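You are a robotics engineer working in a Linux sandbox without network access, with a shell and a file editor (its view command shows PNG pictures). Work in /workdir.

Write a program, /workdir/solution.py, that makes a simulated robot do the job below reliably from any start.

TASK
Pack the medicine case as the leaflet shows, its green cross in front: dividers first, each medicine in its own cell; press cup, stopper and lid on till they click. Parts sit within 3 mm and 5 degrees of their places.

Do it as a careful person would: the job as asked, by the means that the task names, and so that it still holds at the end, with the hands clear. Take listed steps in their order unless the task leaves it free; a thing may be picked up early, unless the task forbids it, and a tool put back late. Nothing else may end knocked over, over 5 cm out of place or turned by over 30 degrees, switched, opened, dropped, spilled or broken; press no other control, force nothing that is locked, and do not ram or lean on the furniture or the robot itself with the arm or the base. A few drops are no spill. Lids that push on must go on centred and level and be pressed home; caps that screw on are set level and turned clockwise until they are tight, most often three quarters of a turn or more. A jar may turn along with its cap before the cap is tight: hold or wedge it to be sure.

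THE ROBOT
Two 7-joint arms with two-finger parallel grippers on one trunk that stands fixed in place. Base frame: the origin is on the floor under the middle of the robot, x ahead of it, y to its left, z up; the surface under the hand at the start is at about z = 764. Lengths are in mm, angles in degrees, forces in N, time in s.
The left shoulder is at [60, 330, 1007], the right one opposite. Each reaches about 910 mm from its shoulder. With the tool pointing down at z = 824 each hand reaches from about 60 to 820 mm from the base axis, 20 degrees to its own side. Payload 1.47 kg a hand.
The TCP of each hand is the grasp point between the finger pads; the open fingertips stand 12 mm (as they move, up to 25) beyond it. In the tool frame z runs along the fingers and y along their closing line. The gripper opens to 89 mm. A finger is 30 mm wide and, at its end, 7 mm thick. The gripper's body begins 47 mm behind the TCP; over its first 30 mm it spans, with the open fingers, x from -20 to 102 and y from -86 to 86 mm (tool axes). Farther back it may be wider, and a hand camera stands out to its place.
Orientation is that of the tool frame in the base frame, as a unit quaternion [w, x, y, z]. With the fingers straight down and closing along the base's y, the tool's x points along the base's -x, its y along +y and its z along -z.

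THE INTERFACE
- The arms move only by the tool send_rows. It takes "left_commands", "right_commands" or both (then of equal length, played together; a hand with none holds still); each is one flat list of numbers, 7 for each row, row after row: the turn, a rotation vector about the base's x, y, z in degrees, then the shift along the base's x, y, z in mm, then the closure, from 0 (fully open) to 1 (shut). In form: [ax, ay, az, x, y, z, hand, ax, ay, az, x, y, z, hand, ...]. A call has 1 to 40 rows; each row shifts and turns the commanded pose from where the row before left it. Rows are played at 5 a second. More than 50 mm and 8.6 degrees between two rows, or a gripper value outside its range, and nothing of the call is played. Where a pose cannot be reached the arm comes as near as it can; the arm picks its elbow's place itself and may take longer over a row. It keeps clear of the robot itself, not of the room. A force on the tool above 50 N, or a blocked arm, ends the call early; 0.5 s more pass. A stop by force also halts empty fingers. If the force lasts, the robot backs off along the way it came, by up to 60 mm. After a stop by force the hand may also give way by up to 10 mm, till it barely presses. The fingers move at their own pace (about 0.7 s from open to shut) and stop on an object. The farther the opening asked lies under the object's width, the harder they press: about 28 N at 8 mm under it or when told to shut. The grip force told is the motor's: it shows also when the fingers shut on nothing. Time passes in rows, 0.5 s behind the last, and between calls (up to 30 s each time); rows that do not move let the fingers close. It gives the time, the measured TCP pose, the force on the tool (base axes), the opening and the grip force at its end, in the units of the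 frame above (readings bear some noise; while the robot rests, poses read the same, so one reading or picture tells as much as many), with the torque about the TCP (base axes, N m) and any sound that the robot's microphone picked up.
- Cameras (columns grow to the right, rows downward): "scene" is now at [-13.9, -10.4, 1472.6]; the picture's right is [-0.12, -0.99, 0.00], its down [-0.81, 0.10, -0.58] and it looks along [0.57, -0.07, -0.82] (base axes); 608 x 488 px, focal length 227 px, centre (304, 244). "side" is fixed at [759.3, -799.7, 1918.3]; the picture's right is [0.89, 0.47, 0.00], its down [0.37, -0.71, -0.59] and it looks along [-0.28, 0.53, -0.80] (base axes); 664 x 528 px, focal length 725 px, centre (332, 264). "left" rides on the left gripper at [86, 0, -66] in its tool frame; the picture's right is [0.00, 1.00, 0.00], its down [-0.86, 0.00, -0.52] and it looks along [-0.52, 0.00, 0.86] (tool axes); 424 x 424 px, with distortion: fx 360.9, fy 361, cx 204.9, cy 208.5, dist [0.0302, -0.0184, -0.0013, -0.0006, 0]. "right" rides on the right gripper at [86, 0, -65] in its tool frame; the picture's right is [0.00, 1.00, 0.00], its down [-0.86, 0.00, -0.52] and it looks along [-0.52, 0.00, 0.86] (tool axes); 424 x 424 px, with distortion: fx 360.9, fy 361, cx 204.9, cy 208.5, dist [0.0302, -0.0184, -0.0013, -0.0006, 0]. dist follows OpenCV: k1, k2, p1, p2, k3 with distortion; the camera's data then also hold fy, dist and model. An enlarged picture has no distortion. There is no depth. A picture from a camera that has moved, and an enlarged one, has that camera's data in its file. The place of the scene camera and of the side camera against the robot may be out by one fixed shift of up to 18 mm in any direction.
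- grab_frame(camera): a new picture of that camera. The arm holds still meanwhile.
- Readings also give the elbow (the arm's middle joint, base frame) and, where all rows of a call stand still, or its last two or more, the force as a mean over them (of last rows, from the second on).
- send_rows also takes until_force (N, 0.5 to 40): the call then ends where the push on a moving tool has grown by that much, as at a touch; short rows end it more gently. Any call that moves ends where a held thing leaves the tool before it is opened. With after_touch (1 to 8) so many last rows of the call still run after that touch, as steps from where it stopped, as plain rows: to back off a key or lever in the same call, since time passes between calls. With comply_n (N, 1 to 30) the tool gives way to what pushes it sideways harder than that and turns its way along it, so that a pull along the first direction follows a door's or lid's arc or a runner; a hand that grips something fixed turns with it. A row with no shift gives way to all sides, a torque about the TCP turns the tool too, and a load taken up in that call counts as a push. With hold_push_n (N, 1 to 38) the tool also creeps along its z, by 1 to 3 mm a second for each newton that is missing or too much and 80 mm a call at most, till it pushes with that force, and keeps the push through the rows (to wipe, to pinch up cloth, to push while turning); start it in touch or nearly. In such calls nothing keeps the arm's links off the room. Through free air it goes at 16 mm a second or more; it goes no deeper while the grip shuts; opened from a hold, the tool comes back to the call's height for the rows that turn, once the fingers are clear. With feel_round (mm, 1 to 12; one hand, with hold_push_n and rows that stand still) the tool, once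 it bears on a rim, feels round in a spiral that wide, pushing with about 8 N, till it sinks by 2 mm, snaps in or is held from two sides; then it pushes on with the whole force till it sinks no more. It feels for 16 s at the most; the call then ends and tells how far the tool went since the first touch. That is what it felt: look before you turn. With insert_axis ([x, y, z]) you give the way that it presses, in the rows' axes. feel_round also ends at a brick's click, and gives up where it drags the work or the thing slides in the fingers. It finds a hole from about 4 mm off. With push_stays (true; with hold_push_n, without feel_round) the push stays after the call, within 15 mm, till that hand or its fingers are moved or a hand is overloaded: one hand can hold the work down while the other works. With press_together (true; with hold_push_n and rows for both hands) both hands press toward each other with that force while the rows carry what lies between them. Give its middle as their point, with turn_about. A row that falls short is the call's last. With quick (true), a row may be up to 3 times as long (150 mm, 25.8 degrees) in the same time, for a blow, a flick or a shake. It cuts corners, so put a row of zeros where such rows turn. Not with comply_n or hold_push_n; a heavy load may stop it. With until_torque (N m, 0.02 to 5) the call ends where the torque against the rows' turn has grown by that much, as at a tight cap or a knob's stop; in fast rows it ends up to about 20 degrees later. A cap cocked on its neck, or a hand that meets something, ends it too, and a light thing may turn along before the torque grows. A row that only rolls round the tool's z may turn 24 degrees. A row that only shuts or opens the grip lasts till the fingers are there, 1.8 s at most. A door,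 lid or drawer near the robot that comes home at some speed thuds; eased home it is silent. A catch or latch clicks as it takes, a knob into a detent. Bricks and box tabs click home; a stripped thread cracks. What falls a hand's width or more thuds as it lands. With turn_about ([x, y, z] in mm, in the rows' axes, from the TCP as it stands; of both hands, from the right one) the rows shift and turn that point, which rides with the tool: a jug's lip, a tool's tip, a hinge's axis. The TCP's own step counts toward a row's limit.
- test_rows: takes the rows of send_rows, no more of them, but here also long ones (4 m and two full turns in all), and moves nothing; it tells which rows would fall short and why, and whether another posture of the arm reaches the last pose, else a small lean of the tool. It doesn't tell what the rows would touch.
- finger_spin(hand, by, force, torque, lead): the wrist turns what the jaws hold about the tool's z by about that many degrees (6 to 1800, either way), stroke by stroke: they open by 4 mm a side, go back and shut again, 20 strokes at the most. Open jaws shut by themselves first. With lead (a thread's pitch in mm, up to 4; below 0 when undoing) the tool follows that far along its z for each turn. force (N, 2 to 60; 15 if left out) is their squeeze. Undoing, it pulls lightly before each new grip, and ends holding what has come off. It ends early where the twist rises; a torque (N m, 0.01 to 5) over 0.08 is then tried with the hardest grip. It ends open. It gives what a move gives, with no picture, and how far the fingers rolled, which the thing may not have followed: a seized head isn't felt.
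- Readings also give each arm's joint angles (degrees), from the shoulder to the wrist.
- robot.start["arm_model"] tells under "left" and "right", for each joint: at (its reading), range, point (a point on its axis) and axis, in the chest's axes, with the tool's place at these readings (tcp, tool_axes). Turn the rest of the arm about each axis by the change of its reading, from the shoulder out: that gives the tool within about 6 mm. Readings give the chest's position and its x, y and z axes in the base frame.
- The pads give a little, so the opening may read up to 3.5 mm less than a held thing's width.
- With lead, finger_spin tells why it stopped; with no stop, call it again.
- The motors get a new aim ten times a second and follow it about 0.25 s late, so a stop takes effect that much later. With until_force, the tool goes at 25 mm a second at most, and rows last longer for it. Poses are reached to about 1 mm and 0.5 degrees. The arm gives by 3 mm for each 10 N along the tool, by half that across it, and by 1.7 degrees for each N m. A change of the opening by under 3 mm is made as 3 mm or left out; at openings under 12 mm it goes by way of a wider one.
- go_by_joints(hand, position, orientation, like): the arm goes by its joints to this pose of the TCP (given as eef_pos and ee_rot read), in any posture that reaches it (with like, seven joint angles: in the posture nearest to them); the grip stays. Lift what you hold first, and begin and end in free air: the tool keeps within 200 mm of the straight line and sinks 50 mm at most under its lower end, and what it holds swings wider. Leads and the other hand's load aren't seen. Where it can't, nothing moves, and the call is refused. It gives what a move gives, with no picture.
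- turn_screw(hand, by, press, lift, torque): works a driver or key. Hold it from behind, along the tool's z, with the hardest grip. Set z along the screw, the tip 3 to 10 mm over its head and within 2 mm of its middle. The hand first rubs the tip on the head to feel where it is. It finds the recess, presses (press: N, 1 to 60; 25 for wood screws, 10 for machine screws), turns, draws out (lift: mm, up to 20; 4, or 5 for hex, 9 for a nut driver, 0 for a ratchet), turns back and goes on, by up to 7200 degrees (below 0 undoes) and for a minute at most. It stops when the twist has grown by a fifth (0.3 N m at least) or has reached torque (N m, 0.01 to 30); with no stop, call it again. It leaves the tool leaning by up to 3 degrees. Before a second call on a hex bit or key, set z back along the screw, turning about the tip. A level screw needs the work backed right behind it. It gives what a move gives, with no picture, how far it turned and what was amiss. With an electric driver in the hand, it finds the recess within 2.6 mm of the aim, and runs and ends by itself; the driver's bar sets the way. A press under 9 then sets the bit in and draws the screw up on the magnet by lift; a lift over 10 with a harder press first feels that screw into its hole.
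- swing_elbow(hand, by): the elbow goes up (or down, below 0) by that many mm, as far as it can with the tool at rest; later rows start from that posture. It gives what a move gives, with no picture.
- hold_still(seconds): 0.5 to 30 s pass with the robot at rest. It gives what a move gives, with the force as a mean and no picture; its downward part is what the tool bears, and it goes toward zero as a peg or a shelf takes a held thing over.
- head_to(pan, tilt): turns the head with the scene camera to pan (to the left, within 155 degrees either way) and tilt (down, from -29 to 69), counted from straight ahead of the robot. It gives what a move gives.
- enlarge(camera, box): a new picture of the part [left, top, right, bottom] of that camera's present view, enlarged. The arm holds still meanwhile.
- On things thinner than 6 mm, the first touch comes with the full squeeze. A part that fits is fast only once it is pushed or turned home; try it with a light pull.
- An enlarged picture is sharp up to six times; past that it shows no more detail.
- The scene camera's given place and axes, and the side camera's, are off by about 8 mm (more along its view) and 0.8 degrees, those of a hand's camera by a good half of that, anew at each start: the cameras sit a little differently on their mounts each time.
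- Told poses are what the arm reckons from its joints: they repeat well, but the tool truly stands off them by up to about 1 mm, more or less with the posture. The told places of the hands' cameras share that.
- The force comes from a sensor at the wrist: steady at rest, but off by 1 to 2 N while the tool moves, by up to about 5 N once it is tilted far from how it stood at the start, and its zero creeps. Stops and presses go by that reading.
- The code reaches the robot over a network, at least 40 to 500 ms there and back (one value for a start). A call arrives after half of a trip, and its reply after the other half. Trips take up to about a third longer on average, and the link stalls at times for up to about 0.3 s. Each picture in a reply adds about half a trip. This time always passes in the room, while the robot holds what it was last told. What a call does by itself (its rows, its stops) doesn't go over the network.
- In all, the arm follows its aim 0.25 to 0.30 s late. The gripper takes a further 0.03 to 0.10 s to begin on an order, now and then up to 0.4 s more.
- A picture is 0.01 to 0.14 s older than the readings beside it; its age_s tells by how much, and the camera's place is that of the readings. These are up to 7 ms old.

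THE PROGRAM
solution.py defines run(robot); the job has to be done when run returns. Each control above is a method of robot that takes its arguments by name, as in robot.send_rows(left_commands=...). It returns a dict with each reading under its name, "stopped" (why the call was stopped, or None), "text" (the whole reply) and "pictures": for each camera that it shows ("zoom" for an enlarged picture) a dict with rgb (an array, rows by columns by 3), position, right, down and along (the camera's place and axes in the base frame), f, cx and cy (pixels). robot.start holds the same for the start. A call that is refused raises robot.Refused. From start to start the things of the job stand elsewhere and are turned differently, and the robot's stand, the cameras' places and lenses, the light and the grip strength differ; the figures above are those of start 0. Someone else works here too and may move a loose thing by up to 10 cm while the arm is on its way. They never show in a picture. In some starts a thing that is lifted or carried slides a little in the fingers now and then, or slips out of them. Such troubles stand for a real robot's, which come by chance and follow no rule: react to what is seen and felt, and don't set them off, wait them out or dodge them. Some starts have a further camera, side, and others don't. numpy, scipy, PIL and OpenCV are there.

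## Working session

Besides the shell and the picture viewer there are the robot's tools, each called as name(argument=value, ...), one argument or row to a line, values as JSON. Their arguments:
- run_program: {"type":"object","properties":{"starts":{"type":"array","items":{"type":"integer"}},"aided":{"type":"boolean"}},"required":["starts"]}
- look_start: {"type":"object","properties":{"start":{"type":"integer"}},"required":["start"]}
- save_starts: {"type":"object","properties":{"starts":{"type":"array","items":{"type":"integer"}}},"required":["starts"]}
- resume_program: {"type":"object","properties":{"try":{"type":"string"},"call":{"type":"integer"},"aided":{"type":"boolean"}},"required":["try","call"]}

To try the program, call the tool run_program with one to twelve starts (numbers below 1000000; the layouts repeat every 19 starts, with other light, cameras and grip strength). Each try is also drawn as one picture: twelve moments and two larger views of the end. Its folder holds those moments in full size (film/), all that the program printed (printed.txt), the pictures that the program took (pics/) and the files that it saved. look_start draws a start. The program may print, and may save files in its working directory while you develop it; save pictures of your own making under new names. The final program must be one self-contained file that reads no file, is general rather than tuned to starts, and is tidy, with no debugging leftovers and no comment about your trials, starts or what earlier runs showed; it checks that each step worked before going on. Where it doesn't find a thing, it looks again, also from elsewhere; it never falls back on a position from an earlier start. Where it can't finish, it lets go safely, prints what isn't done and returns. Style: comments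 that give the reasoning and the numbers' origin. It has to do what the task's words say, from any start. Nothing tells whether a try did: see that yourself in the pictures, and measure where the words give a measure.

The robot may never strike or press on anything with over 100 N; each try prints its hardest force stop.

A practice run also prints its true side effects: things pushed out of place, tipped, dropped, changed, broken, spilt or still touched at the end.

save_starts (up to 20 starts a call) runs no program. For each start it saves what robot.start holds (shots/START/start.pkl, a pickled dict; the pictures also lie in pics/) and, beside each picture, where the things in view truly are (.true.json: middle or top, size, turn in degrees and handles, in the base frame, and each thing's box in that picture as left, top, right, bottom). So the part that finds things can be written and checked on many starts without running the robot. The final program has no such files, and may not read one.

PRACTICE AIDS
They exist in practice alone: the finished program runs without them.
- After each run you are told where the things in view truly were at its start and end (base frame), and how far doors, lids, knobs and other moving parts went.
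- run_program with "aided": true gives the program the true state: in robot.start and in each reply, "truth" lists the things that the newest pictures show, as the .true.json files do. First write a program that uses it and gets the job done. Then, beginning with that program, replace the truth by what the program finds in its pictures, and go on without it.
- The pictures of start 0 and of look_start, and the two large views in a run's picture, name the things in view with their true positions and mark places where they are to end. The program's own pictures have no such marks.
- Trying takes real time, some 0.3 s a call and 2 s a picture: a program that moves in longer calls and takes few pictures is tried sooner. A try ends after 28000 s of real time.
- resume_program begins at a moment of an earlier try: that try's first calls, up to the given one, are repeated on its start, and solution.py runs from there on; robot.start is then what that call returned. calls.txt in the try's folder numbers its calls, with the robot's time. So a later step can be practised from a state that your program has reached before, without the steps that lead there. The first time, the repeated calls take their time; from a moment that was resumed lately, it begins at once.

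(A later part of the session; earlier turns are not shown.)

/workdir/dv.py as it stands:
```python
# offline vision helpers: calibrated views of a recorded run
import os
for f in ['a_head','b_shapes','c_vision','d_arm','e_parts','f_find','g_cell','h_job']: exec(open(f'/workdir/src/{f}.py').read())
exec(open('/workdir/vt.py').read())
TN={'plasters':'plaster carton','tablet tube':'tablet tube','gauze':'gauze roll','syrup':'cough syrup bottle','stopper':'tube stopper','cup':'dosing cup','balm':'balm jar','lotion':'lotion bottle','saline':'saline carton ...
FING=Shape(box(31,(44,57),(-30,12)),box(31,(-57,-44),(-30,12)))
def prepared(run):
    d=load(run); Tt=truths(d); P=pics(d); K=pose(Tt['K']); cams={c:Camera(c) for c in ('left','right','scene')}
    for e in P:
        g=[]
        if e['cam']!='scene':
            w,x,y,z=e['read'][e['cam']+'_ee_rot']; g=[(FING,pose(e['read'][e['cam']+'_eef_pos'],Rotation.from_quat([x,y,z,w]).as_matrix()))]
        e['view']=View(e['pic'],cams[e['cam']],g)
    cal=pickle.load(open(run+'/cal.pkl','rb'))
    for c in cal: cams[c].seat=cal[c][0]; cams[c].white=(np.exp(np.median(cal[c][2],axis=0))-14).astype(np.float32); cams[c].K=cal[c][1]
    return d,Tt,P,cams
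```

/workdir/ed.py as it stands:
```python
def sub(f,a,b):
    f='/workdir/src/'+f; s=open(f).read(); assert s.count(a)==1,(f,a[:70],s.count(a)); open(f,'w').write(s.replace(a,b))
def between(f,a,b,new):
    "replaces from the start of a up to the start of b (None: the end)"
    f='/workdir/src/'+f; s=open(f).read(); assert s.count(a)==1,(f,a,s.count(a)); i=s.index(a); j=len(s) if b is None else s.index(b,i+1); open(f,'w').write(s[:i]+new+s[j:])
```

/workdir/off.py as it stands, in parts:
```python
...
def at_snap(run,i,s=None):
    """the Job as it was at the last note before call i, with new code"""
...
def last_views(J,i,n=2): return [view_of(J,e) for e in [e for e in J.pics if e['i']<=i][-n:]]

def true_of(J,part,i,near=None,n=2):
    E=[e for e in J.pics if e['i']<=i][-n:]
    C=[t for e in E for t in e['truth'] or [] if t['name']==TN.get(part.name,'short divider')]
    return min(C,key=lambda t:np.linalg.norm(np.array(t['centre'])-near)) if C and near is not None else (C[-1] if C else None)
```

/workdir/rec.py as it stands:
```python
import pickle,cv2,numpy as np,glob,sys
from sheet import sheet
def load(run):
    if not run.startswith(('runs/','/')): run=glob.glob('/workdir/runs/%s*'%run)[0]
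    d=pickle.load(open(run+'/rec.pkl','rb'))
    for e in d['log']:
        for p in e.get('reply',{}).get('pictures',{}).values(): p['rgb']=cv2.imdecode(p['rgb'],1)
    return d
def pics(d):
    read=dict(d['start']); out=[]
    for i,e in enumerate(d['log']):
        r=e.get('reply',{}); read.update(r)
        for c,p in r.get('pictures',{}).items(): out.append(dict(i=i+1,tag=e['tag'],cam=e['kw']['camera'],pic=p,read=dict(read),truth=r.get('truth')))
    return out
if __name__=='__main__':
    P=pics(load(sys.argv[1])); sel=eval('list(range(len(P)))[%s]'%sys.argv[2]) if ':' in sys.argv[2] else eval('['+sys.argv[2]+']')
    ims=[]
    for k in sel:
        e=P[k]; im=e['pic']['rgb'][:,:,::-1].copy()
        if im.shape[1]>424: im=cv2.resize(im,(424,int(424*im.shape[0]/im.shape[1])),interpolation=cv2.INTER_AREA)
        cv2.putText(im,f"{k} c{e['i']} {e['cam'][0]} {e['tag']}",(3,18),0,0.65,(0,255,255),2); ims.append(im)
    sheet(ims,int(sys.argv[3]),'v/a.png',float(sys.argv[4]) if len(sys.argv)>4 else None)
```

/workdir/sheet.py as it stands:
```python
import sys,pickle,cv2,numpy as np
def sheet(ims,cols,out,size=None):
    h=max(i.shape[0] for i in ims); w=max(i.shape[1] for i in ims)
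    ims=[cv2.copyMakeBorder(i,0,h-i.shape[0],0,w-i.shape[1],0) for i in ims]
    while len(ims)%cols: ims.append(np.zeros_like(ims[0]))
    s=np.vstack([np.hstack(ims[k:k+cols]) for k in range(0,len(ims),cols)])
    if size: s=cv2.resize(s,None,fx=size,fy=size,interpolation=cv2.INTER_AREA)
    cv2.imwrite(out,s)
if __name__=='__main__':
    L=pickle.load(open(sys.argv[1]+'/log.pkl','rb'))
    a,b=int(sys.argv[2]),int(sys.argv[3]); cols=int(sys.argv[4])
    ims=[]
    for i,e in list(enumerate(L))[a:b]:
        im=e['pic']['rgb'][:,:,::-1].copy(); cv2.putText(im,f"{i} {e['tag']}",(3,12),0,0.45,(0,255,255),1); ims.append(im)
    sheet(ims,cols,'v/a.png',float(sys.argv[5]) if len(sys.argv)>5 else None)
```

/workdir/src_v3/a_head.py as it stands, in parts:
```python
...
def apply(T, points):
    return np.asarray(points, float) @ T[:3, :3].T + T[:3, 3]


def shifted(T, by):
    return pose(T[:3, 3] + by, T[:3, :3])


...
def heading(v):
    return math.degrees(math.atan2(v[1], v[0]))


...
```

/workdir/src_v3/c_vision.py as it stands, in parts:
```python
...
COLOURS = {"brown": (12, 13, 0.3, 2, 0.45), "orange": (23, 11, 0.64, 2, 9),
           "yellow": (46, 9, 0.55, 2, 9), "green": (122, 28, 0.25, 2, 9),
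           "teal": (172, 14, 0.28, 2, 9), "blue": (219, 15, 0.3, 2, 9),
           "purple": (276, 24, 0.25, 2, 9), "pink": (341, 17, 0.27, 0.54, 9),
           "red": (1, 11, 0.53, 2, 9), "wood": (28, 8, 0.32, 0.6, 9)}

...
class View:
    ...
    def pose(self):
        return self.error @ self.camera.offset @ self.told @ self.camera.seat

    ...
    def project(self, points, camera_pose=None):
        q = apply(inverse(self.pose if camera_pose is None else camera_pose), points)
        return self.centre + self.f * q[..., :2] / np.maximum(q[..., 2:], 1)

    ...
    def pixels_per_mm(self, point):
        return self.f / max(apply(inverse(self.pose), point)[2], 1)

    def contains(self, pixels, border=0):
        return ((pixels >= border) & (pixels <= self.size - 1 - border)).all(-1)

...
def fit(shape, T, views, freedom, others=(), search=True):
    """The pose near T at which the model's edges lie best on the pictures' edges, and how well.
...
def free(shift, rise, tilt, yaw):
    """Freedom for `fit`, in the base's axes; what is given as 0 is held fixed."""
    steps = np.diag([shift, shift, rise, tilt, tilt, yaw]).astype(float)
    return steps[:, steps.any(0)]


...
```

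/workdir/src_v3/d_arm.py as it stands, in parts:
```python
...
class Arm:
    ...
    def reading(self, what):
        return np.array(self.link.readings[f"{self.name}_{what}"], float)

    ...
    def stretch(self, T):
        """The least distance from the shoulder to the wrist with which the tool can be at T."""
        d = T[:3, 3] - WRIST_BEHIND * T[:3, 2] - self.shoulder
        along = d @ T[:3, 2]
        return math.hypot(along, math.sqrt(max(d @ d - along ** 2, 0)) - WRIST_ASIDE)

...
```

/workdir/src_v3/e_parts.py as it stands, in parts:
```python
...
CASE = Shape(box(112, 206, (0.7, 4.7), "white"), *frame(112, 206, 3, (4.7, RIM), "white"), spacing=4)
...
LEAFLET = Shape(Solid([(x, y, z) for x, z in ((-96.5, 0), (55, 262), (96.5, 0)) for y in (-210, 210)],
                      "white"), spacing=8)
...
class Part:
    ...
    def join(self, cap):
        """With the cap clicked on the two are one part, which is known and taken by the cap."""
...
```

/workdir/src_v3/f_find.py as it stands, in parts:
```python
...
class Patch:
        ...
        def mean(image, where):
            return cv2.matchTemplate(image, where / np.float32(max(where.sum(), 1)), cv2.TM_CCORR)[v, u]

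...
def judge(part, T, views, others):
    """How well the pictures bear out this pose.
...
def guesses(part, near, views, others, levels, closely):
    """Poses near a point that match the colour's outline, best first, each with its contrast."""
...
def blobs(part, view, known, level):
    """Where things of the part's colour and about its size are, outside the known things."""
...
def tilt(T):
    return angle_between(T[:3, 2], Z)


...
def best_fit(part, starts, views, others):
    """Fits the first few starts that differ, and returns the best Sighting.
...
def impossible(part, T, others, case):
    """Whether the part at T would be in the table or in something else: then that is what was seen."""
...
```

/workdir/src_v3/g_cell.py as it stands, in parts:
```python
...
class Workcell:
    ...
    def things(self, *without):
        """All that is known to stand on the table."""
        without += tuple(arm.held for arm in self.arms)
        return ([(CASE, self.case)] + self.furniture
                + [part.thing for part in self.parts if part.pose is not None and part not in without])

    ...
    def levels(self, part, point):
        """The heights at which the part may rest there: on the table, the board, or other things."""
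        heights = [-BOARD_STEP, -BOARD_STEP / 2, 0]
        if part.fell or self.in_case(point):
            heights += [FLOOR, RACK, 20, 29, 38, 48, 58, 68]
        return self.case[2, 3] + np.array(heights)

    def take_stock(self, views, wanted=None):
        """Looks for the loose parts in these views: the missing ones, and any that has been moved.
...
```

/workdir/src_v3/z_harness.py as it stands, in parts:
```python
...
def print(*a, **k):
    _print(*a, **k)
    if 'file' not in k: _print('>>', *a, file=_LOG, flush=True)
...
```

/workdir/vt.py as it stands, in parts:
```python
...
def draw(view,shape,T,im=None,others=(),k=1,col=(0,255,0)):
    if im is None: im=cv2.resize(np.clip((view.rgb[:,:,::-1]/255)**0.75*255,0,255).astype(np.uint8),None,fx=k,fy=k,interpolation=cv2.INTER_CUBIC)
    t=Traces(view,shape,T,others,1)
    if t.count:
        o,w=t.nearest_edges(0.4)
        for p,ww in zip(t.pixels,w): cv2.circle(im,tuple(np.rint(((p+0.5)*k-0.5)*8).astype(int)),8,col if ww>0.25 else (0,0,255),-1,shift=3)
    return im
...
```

```bash
cd /workdir && python3 - <<'E'
exec(open('ed.py').read())
sub('c_vision.py','''"green": (122, 28, 0.25, 2, 9),
           "teal": (172, 14, 0.28, 2, 9),''','''"green": (114, 22, 0.25, 2, 9),
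           "teal": (162, 24, 0.25, 2, 9),''')
sub('c_vision.py',''', "wood": (28, 8, 0.32, 0.6, 9)}''','}')
E
cat > t53.py <<'E'
# replays the survey
exec(open('off.py').read())
np.set_printoptions(precision=0,suppress=True,linewidth=200)
def survey_of(run):
    d=load(run); s=[s for s in d['snaps'] if s['tag'].startswith('stock')][0]
    J=at_snap(d,s['i'],s); J.furniture=J.furniture[:1]
    for p in J.parts: p.pose=p.last_seen=None; p.hunches=[]; p.fell=False
    V=last_views(J,s['i'],6); truth={}
    for e in [e for e in J.pics if e['i']<=s['i']]:
        for t in e['truth'] or []: truth[t['name']+(str(round(t['centre'][0]/20)) if 'short' in t['name'] else '')]=t
    return J,V,truth
if __name__=='__main__':
  for run in sorted(glob.glob('runs/%s*'%sys.argv[1]))[int(sys.argv[2])::2]:
    J,V,truth=survey_of(run); t0=time.time(); J.take_stock(V); out=[]
    for p in J.parts:
        C=[t for t in truth.values() if t['name']==TN.get(p.name,'short divider')]
        if not C: continue
        err=None if p.pose is None else min(np.linalg.norm(apply(p.pose,p.shape.middle)-t['centre']) for t in C)
        if err is None or err>8:
            c=np.array(C[0]['centre'],float); O=J.things(p)
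            vis=[(k,v.project(c)) for k,v in enumerate(V) if v.contains(v.project(c),-15)]
            known=[t for t in J.things() if t[0] is not CASE or p.colour=='white']
            B=[np.linalg.norm((b-c)[:2]).round() for v in V for b in blobs(p,v,known,J.case[2,3]+0.8*p.marker.middle[2]) if np.linalg.norm((b-c)[:2])<60]
            G=guesses(p,c,V,O,J.levels(p,c),False); b=best_fit(p,[G[0][1]],V,O) if G else None
            out.append('\n   %s err %s rel %s tilt %s views %s blobs %s guess %s fit %s imp %s'%(p.name,err and round(err),c-J.case[:3,3],C[0].get('tilt'),[k for k,_ in vis],[int(x) for x in B],G and '%.2f'%G[0][0],b and 'e%.2f c%.2f s%.1f'%b[1:],b and impossible(p,b.pose,O,J.case)))
    print(run[-2:],'%.0fs'%(time.time()-t0),''.join(out),flush=True)
E
export OMP_NUM_THREADS=1; python3 t53.py 017 0 > v/o0.txt & python3 t53.py 017 1 > v/o1.txt; wait; cat v/o0.txt v/o1.txt
```

```text
58 22s 
   long divider err 10 rel [105. 290.  19.] tilt 0 views [0, 1] blobs [] guess 0.69 fit e0.67 c0.58 s1.3 imp False
   short divider 3 err None rel [-60. 210.  19.] tilt 0 views [0, 1] blobs [] guess 0.09 fit e0.20 c0.00 s0.9 imp True
   tablet tube err None rel [-106.  -94.   31.] tilt 0 views [1, 2] blobs [14] guess 0.64 fit e0.56 c0.61 s1.0 imp True
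   gauze err 8 rel [-104. -219.   33.] tilt 0 views [2, 5] blobs [] guess 0.78 fit e0.55 c0.66 s1.0 imp False
   saline err 12 rel [-124. -295.   31.] tilt 15 views [2, 5] blobs [33] guess 0.64 fit e0.46 c0.61 s2.0 imp False
62 19s 
   short divider 3 err None rel [-60. 211.  17.] tilt 0 views [0, 1] blobs [7, 13] guess 0.57 fit e0.35 c0.49 s1.7 imp False
   plasters err 19 rel [-122. -122.   30.] tilt 16 views [2] blobs [] guess 0.75 fit e0.57 c0.60 s1.0 imp False
64 23s 
67 21s 
   short divider 3 err None rel [-60. 210.  18.] tilt 0 views [0, 1] blobs [] guess 0.08 fit e0.30 c0.00 s0.2 imp True
   gauze err 678 rel [ -93. -117.   32.] tilt 0 views [2] blobs [11] guess 0.79 fit e0.52 c0.63 s1.0 imp False
71 25s 
   saline err 19 rel [-127.  -90.   30.] tilt 17 views [2] blobs [] guess 0.74 fit e0.35 c0.66 s1.0 imp False
74 26s 
   plasters err 40 rel [-125. -150.   30.] tilt 14 views [2, 5] blobs [15] guess 0.64 fit e0.33 c0.57 s1.0 imp True
   eye drops err None rel [ -36. -153.   34.] tilt 0 views [1, 2] blobs [5] guess 0.71 fit e0.37 c0.67 s1.1 imp True
60 26s 
   tablet tube err None rel [ -93. -132.   29.] tilt 0 views [2] blobs [11] guess 0.72 fit e0.55 c0.62 s1.0 imp True
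63 25s 
   saline err 26 rel [-121. -114.   30.] tilt 17 views [2] blobs [24] guess 0.77 fit e0.38 c0.63 s1.0 imp False
66 20s 
   short divider 3 err None rel [-60. 211.  17.] tilt 0 views [0, 1] blobs [8, 15] guess 0.56 fit e0.72 c0.56 s1.2 imp True
   syrup err None rel [ -83. -486.   12.] tilt 90 views [5] blobs [16] guess 0.65 fit e0.53 c0.54 s1.0 imp False
   saline err None rel [ -98. -113.   32.] tilt 0 views [2] blobs [9] guess 0.78 fit e0.73 c0.67 s1.0 imp True
69 26s 
   plasters err None rel [-97. -94.  32.] tilt 0 views [2] blobs [5] guess 0.87 fit e0.72 c0.70 s1.1 imp True
73 25s 
   lotion err None rel [ -67. -483.   12.] tilt 90 views [5] blobs [3] guess 0.76 fit e0.67 c0.65 s1.0 imp False
76 21s 
   short divider 3 err None rel [-61. 210.  17.] tilt 0 views [0, 1] blobs [7, 10] guess 0.50 fit e0.67 c0.42 s1.1 imp False
   tablet tube err 10 rel [-160. -297.   10.] tilt 90 views [2, 5] blobs [] guess 0.79 fit e0.38 c0.67 s1.8 imp False
   gauze err 787 rel [-102. -228.   31.] tilt 0 views [2, 5] blobs [8, 13] guess 0.76 fit e0.50 c0.65 s1.2 imp False
```

```bash
cd /workdir && cat > t54.py <<'E'
exec(open('off.py').read())
np.set_printoptions(precision=1,suppress=True,linewidth=200)
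ims=[]
for run,tag,k in eval(sys.argv[1]):
    d=load(run); s=[s for s in d['snaps'] if s['tag']=='measure '+tag][k]
    J=at_snap(d,s['i'],s); p=J.P[tag]; V=last_views(J,s['i'],2); near=apply(p.pose,p.shape.middle); t=true_of(J,p,s['i'],near); O=J.things(p)
    print(run,t['centre'],t['tilt'],t['yaw'])
    G=guesses(p,near,V,O,J.levels(p,near),True); S=[]
    for sc,T in [(0,p.pose)]+G[:14]:
        f=judge(p,fit(p.shape,T,V,free(3,3,9,9*(tilt(T)>10)),O)[0],V,O); S.append(f); print('  %.2f tilt %.0f'%(sc,tilt(T)),apply(f.pose,p.shape.middle),'%.0f %.0f'%(tilt(f.pose),heading(f.pose[:3,2])),'e%.2f c%.2f'%f[1:3])
    T=max(S,key=merit).pose
    for v in V:
        im=draw(v,p.shape,T,others=O,k=3); c=(v.project(apply(T,p.shape.middle))*3).astype(int); h=int(min(3.6*p.shape.radius*v.pixels_per_mm(T[:3,3])+20,v.size[0]-1)); c=np.clip(c,h,3*v.size-h)
        ims.append(cv2.resize(im[c[1]-h:c[1]+h,c[0]-h:c[0]+h],(330,330),interpolation=cv2.INTER_AREA))
sheet(ims,4,'v/a.png')
E
OMP_NUM_THREADS=1 python3 t54.py "[('017_start58','stopper',0),('017_start62','stopper',0)]"
```

```text
017_start58 [709.0, -242.0, 779.0] 29 -37.0
  0.00 tilt 18 [ 709.5 -242.7  777.6] 1 -26 e0.44 c0.81
  0.86 tilt 0 [ 708.6 -242.6  777.7] 19 1 e0.52 c0.82
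  0.82 tilt 30 [ 708.2 -242.6  777.7] 31 1 e0.64 c0.84
  0.82 tilt 30 [ 708.2 -242.6  777.7] 30 1 e0.64 c0.84
  0.81 tilt 30 [ 708.2 -242.6  777.6] 31 1 e0.64 c0.84
  0.80 tilt 15 [ 708.3 -242.6  777.7] 30 1 e0.63 c0.84
  0.80 tilt 15 [ 708.4 -242.6  777.7] 25 0 e0.55 c0.83
  0.80 tilt 15 [ 708.4 -242.6  777.7] 26 1 e0.57 c0.83
  0.79 tilt 15 [ 708.4 -242.6  777.7] 23 1 e0.55 c0.82
  0.78 tilt 30 [ 708.5 -242.6  777.8] 23 -7 e0.54 c0.83
  0.78 tilt 15 [ 708.6 -242.6  777.7] 20 -4 e0.54 c0.83
  0.78 tilt 15 [ 708.5 -242.7  777.7] 21 5 e0.51 c0.83
  0.78 tilt 50 [ 708.2 -242.5  777.9] 33 -5 e0.56 c0.83
  0.77 tilt 15 [ 708.8 -242.7  777.6] 16 7 e0.51 c0.82
  0.77 tilt 50 [ 708.2 -242.6  777.7] 31 1 e0.64 c0.84
017_start62 [657.0, -383.0, 780.0] 33 -80.0
  0.00 tilt 24 [ 657.5 -385.8  779.7] 4 75 e0.42 c0.82
  0.85 tilt 0 [ 656.5 -385.4  780.2] 23 4 e0.47 c0.83
  0.79 tilt 15 [ 656.4 -385.4  780.3] 25 3 e0.51 c0.83
  0.79 tilt 15 [ 656.6 -385.5  780. ] 20 8 e0.46 c0.83
  0.78 tilt 30 [ 656.1 -385.4  780.4] 35 -0 e0.60 c0.85
  0.78 tilt 30 [ 656.2 -385.3  780.4] 35 -1 e0.60 c0.85
  0.77 tilt 30 [ 656.3 -385.4  780.4] 26 5 e0.52 c0.83
  0.77 tilt 15 [ 656.3 -385.4  780.4] 27 2 e0.52 c0.84
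  0.77 tilt 15 [ 657.  -386.   779.6] 13 31 e0.42 c0.82
  0.77 tilt 15 [ 656.7 -385.3  780.4] 19 -7 e0.46 c0.83
  0.77 tilt 15 [ 656.3 -385.3  780.6] 30 -1 e0.54 c0.84
  0.76 tilt 30 [ 656.2 -385.4  780.4] 35 -1 e0.60 c0.85
  0.76 tilt 15 [ 656.4 -385.3  780.5] 24 -5 e0.50 c0.83
  0.76 tilt 15 [ 656.3 -385.3  780.6] 30 -1 e0.54 c0.84
  0.75 tilt 50 [ 656.1 -385.3  780.4] 35 -1 e0.60 c0.85
```

View /workdir/v/a.png

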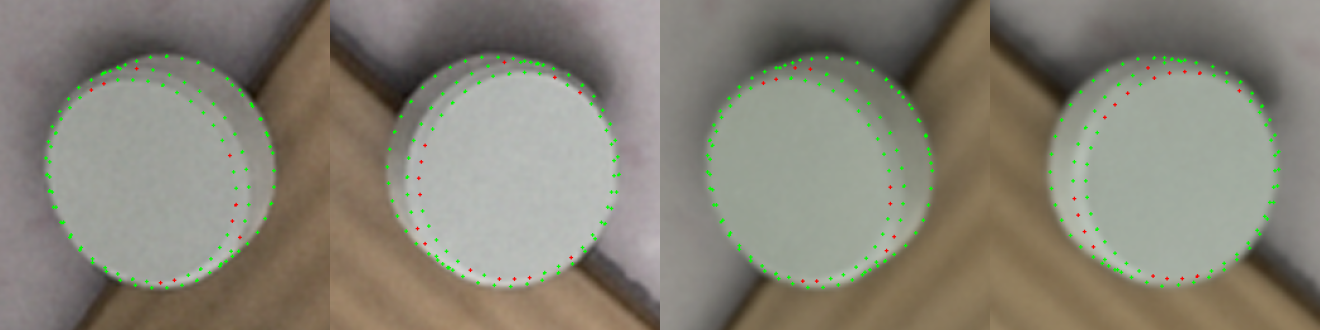

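```bash
cd /workdir && cat > t55.py <<'E'
exec(open('t53.py').read().split("if __name__")[0])
ims=[]
for run in sorted(glob.glob('runs/017*'))[int(sys.argv[1])::2]:
    J,V,truth=survey_of(run); L=J.furniture[0][1]; t0=time.time()
    V=[v for v in V if v.contains(v.project(apply(L,LEAFLET.surface))).mean()>0.05]
    fits=[fit(LEAFLET,shifted(L,[x,y,0]),V,free(18,0,0,4)) for x in (-30,0,30) for y in (-40,0,40)]
    T,e=max(fits,key=lambda f:f[1]); T,e=fit(LEAFLET,T,V,free(4,2,0.5,2))
    print(run[-2:],len(V),T[:3,3]-J.case[:3,3],'%.1f %.2f'%(heading(T[:3,0]),e),sorted([round(f[1],2) for f in fits])[-4:],'%.0fs'%(time.time()-t0),flush=True)
    if len(ims)<4: ims+=[draw(v,LEAFLET,T) for v in V[:2]]
sheet([cv2.resize(i,(350,350)) for i in ims],4,'v/a%s.png'%sys.argv[1])
E
export OMP_NUM_THREADS=1; python3 t55.py 0 > v/o0.txt & python3 t55.py 1 > v/o1.txt; wait; cat v/o0.txt v/o1.txt
```

```text
58 2 [379.   3.  -6.] 3.2 0.77 [0.54, 0.6, 0.61, 0.61] 0s
62 3 [317. -23. -11.] 0.5 0.47 [0.4, 0.43, 0.45, 0.45] 0s
64 2 [382.  15. -20.] 0.7 0.70 [0.7, 0.71, 0.71, 0.71] 0s
67 2 [392.  38.  -4.] 1.6 0.71 [0.45, 0.52, 0.56, 0.56] 0s
71 2 [383.  50. -10.] -1.1 0.75 [0.66, 0.74, 0.74, 0.74] 0s
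74 3 [363. -49.  -2.] 2.4 0.69 [0.58, 0.58, 0.58, 0.58] 1s
60 2 [353. -22.  -8.] 0.3 0.74 [0.73, 0.73, 0.73, 0.73] 0s
63 2 [371. -12.  -5.] 1.6 0.77 [0.62, 0.72, 0.72, 0.72] 0s
66 2 [366.  24.  -4.] 8.5 0.71 [0.53, 0.66, 0.66, 0.66] 0s
69 3 [357. -27.  -8.] -2.1 0.67 [0.63, 0.64, 0.64, 0.65] 1s
73 3 [362. -26.  -7.] -6.2 0.65 [0.56, 0.57, 0.57, 0.57] 1s
76 2 [345.  43. -15.] -3.2 0.62 [0.55, 0.55, 0.55, 0.55] 0s
```

View /workdir/v/a0.png

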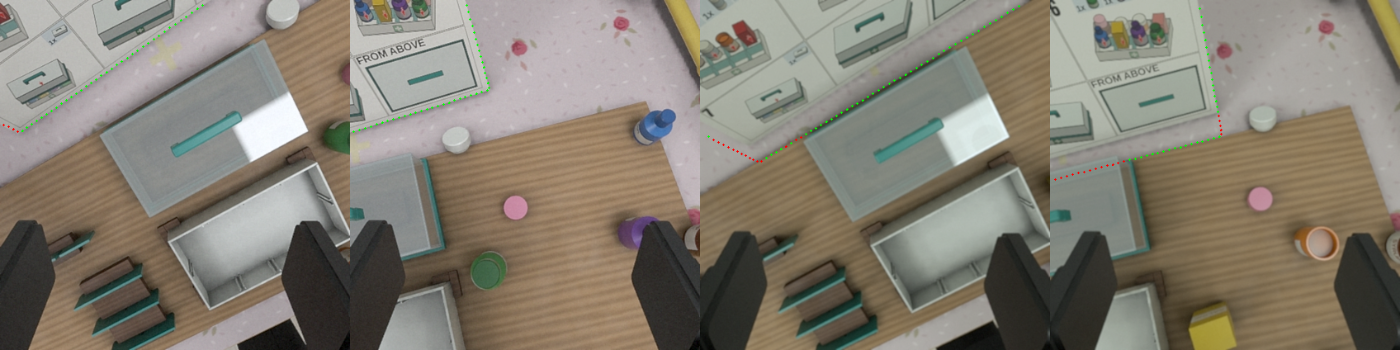

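```bash
cd /workdir && python3 - <<'E'
from rec import *
import numpy as np
np.set_printoptions(precision=1,suppress=True,linewidth=200)
d=load('017_start63'); P=pics(d)
ims=[e['pic']['rgb'][:,:,::-1] for e in P if e['i'] in (344,394,405,423)]
sheet([cv2.resize(i,(370,370)) for i in ims],4,'v/a.png')
for i in (343,345,346,347,348,404,406,407,408,409,422,424,425):
    r=d['log'][i-1]['reply']; print(i,d['log'][i-1]['call'],r['t'],r['right_eef_pos'],r['right_wrist_force'],r['right_wrist_torque'],r['right_gripper_width'],r['right_joint angles'],(r['stopped'] or '')[:18])
E
ls runs/017_start63/film
```

```text
343 go_by_joints 618.1 [769.2, -102.1, 852.0] [0.1, -0.4, 0.4] [0.06, 0.02, 0.0] 88.8 [17.9, 59.4, -1.6, 48.1, 4.2, 63.0, -14.5] 
345 send_rows 619.8 [769.1, -102.1, 851.8] [0.2, -0.5, 0.2] [0.06, 0.04, 0.0] 54.0 [17.9, 59.4, -1.6, 48.1, 4.2, 63.0, -14.5] 
346 send_rows 621.1 [769.8, -102.0, 850.6] [0.3, -1.1, 1.3] [0.08, 0.08, 0.01] 54.0 [17.8, 59.3, -1.5, 48.5, 4.3, 62.4, -14.7] stopped in row 3 (
347 send_rows 622.0 [769.0, -101.9, 850.6] [0.6, -0.9, 1.8] [0.15, 0.07, 0.0] 54.0 [17.8, 58.9, -1.5, 49.2, 4.3, 62.1, -14.7] 
348 send_rows 623.7 [767.8, -102.4, 850.9] [0.4, -0.1, 2.0] [0.15, 0.07, 0.0] 54.0 [18.1, 58.6, -1.8, 49.8, 4.1, 62.0, -14.0] 
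404 go_by_joints 716.8 [768.3, -100.5, 854.7] [0.6, -0.5, 0.3] [0.07, 0.11, 0.0] 88.8 [19.2, 59.3, -0.6, 47.8, -3.3, 63.5, 20.2] 
406 send_rows 718.5 [768.2, -100.2, 854.5] [0.2, -0.1, 0.6] [0.02, 0.05, 0.0] 54.0 [19.0, 59.0, -0.4, 48.3, -3.0, 63.1, 19.9] 
407 send_rows 720.1 [768.2, -100.4, 844.1] [-0.1, -0.2, 1.5] [0.1, 0.08, 0.03] 54.0 [18.9, 59.4, -0.3, 49.2, -2.9, 61.7, 19.8] stopped in row 5 (
408 send_rows 721.0 [768.1, -100.3, 844.2] [0.3, 0.1, 1.1] [0.04, 0.05, -0.01] 54.0 [19.0, 59.4, -0.4, 49.3, -3.0, 61.7, 19.9] 
409 send_rows 722.1 [768.0, -100.0, 854.2] [0.4, -0.3, 0.5] [0.04, 0.08, 0.0] 54.0 [19.3, 59.2, -0.7, 47.9, -3.3, 63.4, 20.1] 
422 go_by_joints 748.1 [769.0, -105.6, 851.5] [0.8, -1.5, 0.4] [0.18, 0.13, 0.06] 88.8 [14.1, 53.4, -0.4, 61.1, 18.7, 52.8, 124.4] 
424 send_rows 750.5 [768.6, -106.4, 850.4] [0.6, -1.1, 0.6] [0.13, 0.1, 0.04] 54.0 [14.1, 53.2, -0.3, 61.5, 18.7, 52.5, 124.2] 
425 send_rows 753.0 [768.5, -106.1, 805.4] [0.9, -1.2, 1.0] [0.13, 0.16, 0.07] 54.0 [14.1, 56.6, 0.1, 62.9, 19.5, 47.8, 122.6] 
00_0s.png
01_39s.png
02_64s.png
03_125s.png
04_202s.png
05_304s.png
06_376s.png
07_523s.png
08_725s.png
09_941s.png
10_1046s.png
11_1222s.png
```

View /workdir/v/a.png

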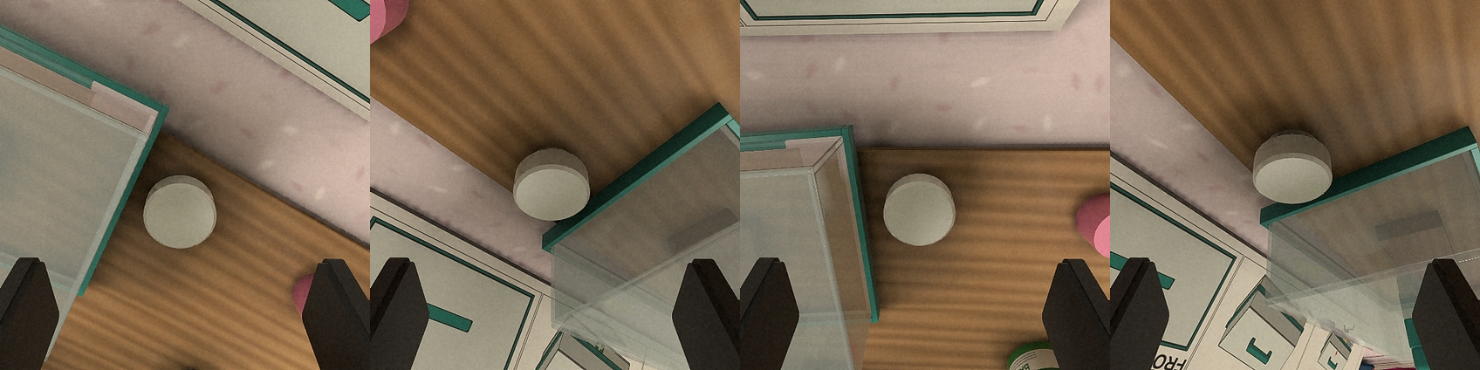

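```bash
cd /workdir && grep -c "closed" runs/01[57]*/log.txt | awk -F: '{s+=$2} END{print s}'; grep "closed [a-z 0-9]* True" runs/01[2-7]*/log.txt | cut -c6-150; grep "met something" runs/01[2-7]*/log.txt | cut -c1-120; python3 - <<'E'
exec(open('off.py').read())
np.set_printoptions(precision=1,suppress=True,linewidth=200)
d=load('017_start63')
for i in (346,362,378,396,407,425):
    J=at_snap(d,i); a=J.arms[1]; T=a.pose; print(i,T[:3,3],'stretch %.0f'%a.stretch(T),'yaw %.0f'%heading(T[:3,0]),a.reading('joint angles'),a.force,d['log'][i-1]['reply']['stopped'] and d['log'][i-1]['reply']['stopped'][:18])
print([ (k,v) for k,v in d['log'][345]['reply'].items() if k not in ('truth','pictures') and not k.startswith('left')])
E
grep -n "^34[3-8]\b" runs/017_start63/calls.txt | cut -c1-250
```

```text
345
017_start63/log.txt:c346 t621 closed stopper True 54.0 0.1 [ 1.   0.1 44.5  0.4  0.   0.3]
017_start63/log.txt:c362 t644 closed stopper True 54.0 0.2 [ 0.8 -0.  42.5  0.5 -0.2 -0. ]
017_start63/log.txt:c378 t668 closed stopper True 53.6 0.1 [ 0.5 -0.2 44.5  0.2 -0.5  0.2]
017_start63/log.txt:c396 t699 closed stopper True 54.0 0.0 [ 0.8  0.2 42.   0.1 -0.   0.1]
017_start63/log.txt:c407 t720 closed stopper True 54.0 0.5 [ 0.2  0.1 34.7  0.3  0.   0.2]
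017_start76/log.txt:c266 t539 closed tablet tube True 56.9 0.5 [ 4.5 -1.6 27.1 -0.1 -0.1  0. ]
017_start76/log.txt:c285 t585 closed tablet tube True 54.0 0.0 [-0.1 -0.3  3.7 -0.  -0.   0. ]
346 [ 769.2 -102.2  850.5] stretch 632 yaw 30 [ 17.8  59.3  -1.5  48.5   4.3  62.4 -14.7] [ 0.3 -1.1  1.3] stopped in row 3 (
362 [ 769.6 -103.   848.6] stretch 635 yaw 45 [ 17.3  60.8  -2.4  46.    8.   64.3 -31.6] [-0.3 -1.3  1.6] stopped in row 3 (
378 [ 768.4 -101.7  850.9] stretch 629 yaw 15 [19.1 57.9 -2.3 51.3  1.8 60.4  2.1] [ 0.4 -0.9  0.9] stopped in row 3 (
396 [ 769.6 -102.9  848.6] stretch 636 yaw -135 [ 18.   61.2  -4.   45.2   9.2  65.  148. ] [ 0.6 -1.1  1.6] stopped in row 4 (
407 [ 767.6 -100.6  844. ] stretch 631 yaw 0 [18.9 59.4 -0.3 49.2 -2.9 61.7 19.8] [-0.1 -0.2  1.5] stopped in row 5 (
425 [ 767.9 -106.3  805.3] stretch 608 yaw -120 [ 14.1  56.6   0.1  62.9  19.5  47.8 122.6] [ 0.9 -1.2  1. ] None
[('stopped', "stopped in row 3 (right hand): the force on the tool changed by as much as was asked; the commanded pose now lies on the row's line, as far along as the tool got"), ('t', 621.1), ('right_eef_pos', [769.8, -102.0, 850.6]), ('right_ee_rot', [-0.026, 0.962, 0.26, 0.085]), ('right_wrist_force', [0.3, -1.1, 1.3]), ('right_wrist_torque', [0.08, 0.08, 0.01]), ('right_gripper_width', 54.0), ('right_gripper_force', 0.1), ('right_joint angles', [17.8, 59.3, -1.5, 48.5, 4.3, 62.4, -14.7]), ('right_elbow', [325.8, -246.0, 1112.0]), ("right joints allow a turn about the tool's z of", [200.0, -170.0]), ('chest position', [0.1, -0.1, 1006.9]), ('chest axes', [[1.0, 0.0, 0.0], [0.0, 1.0, 0.0], [0.0, 0.0, 1.0]]), ('head pan, tilt', [0.1, 49.9]), ('stopped in row 3 (right hand)', "the force on the tool changed by as much as was asked; the commanded pose now lies on the row's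 line, as far along as the tool got")]
343:343 618.1 s go_by_joints
344:344 618.3 s enlarge
345:345 619.8 s send_rows
346:346 621.1 s send_rows
347:347 622.0 s send_rows
348:348 623.7 s send_rows
```

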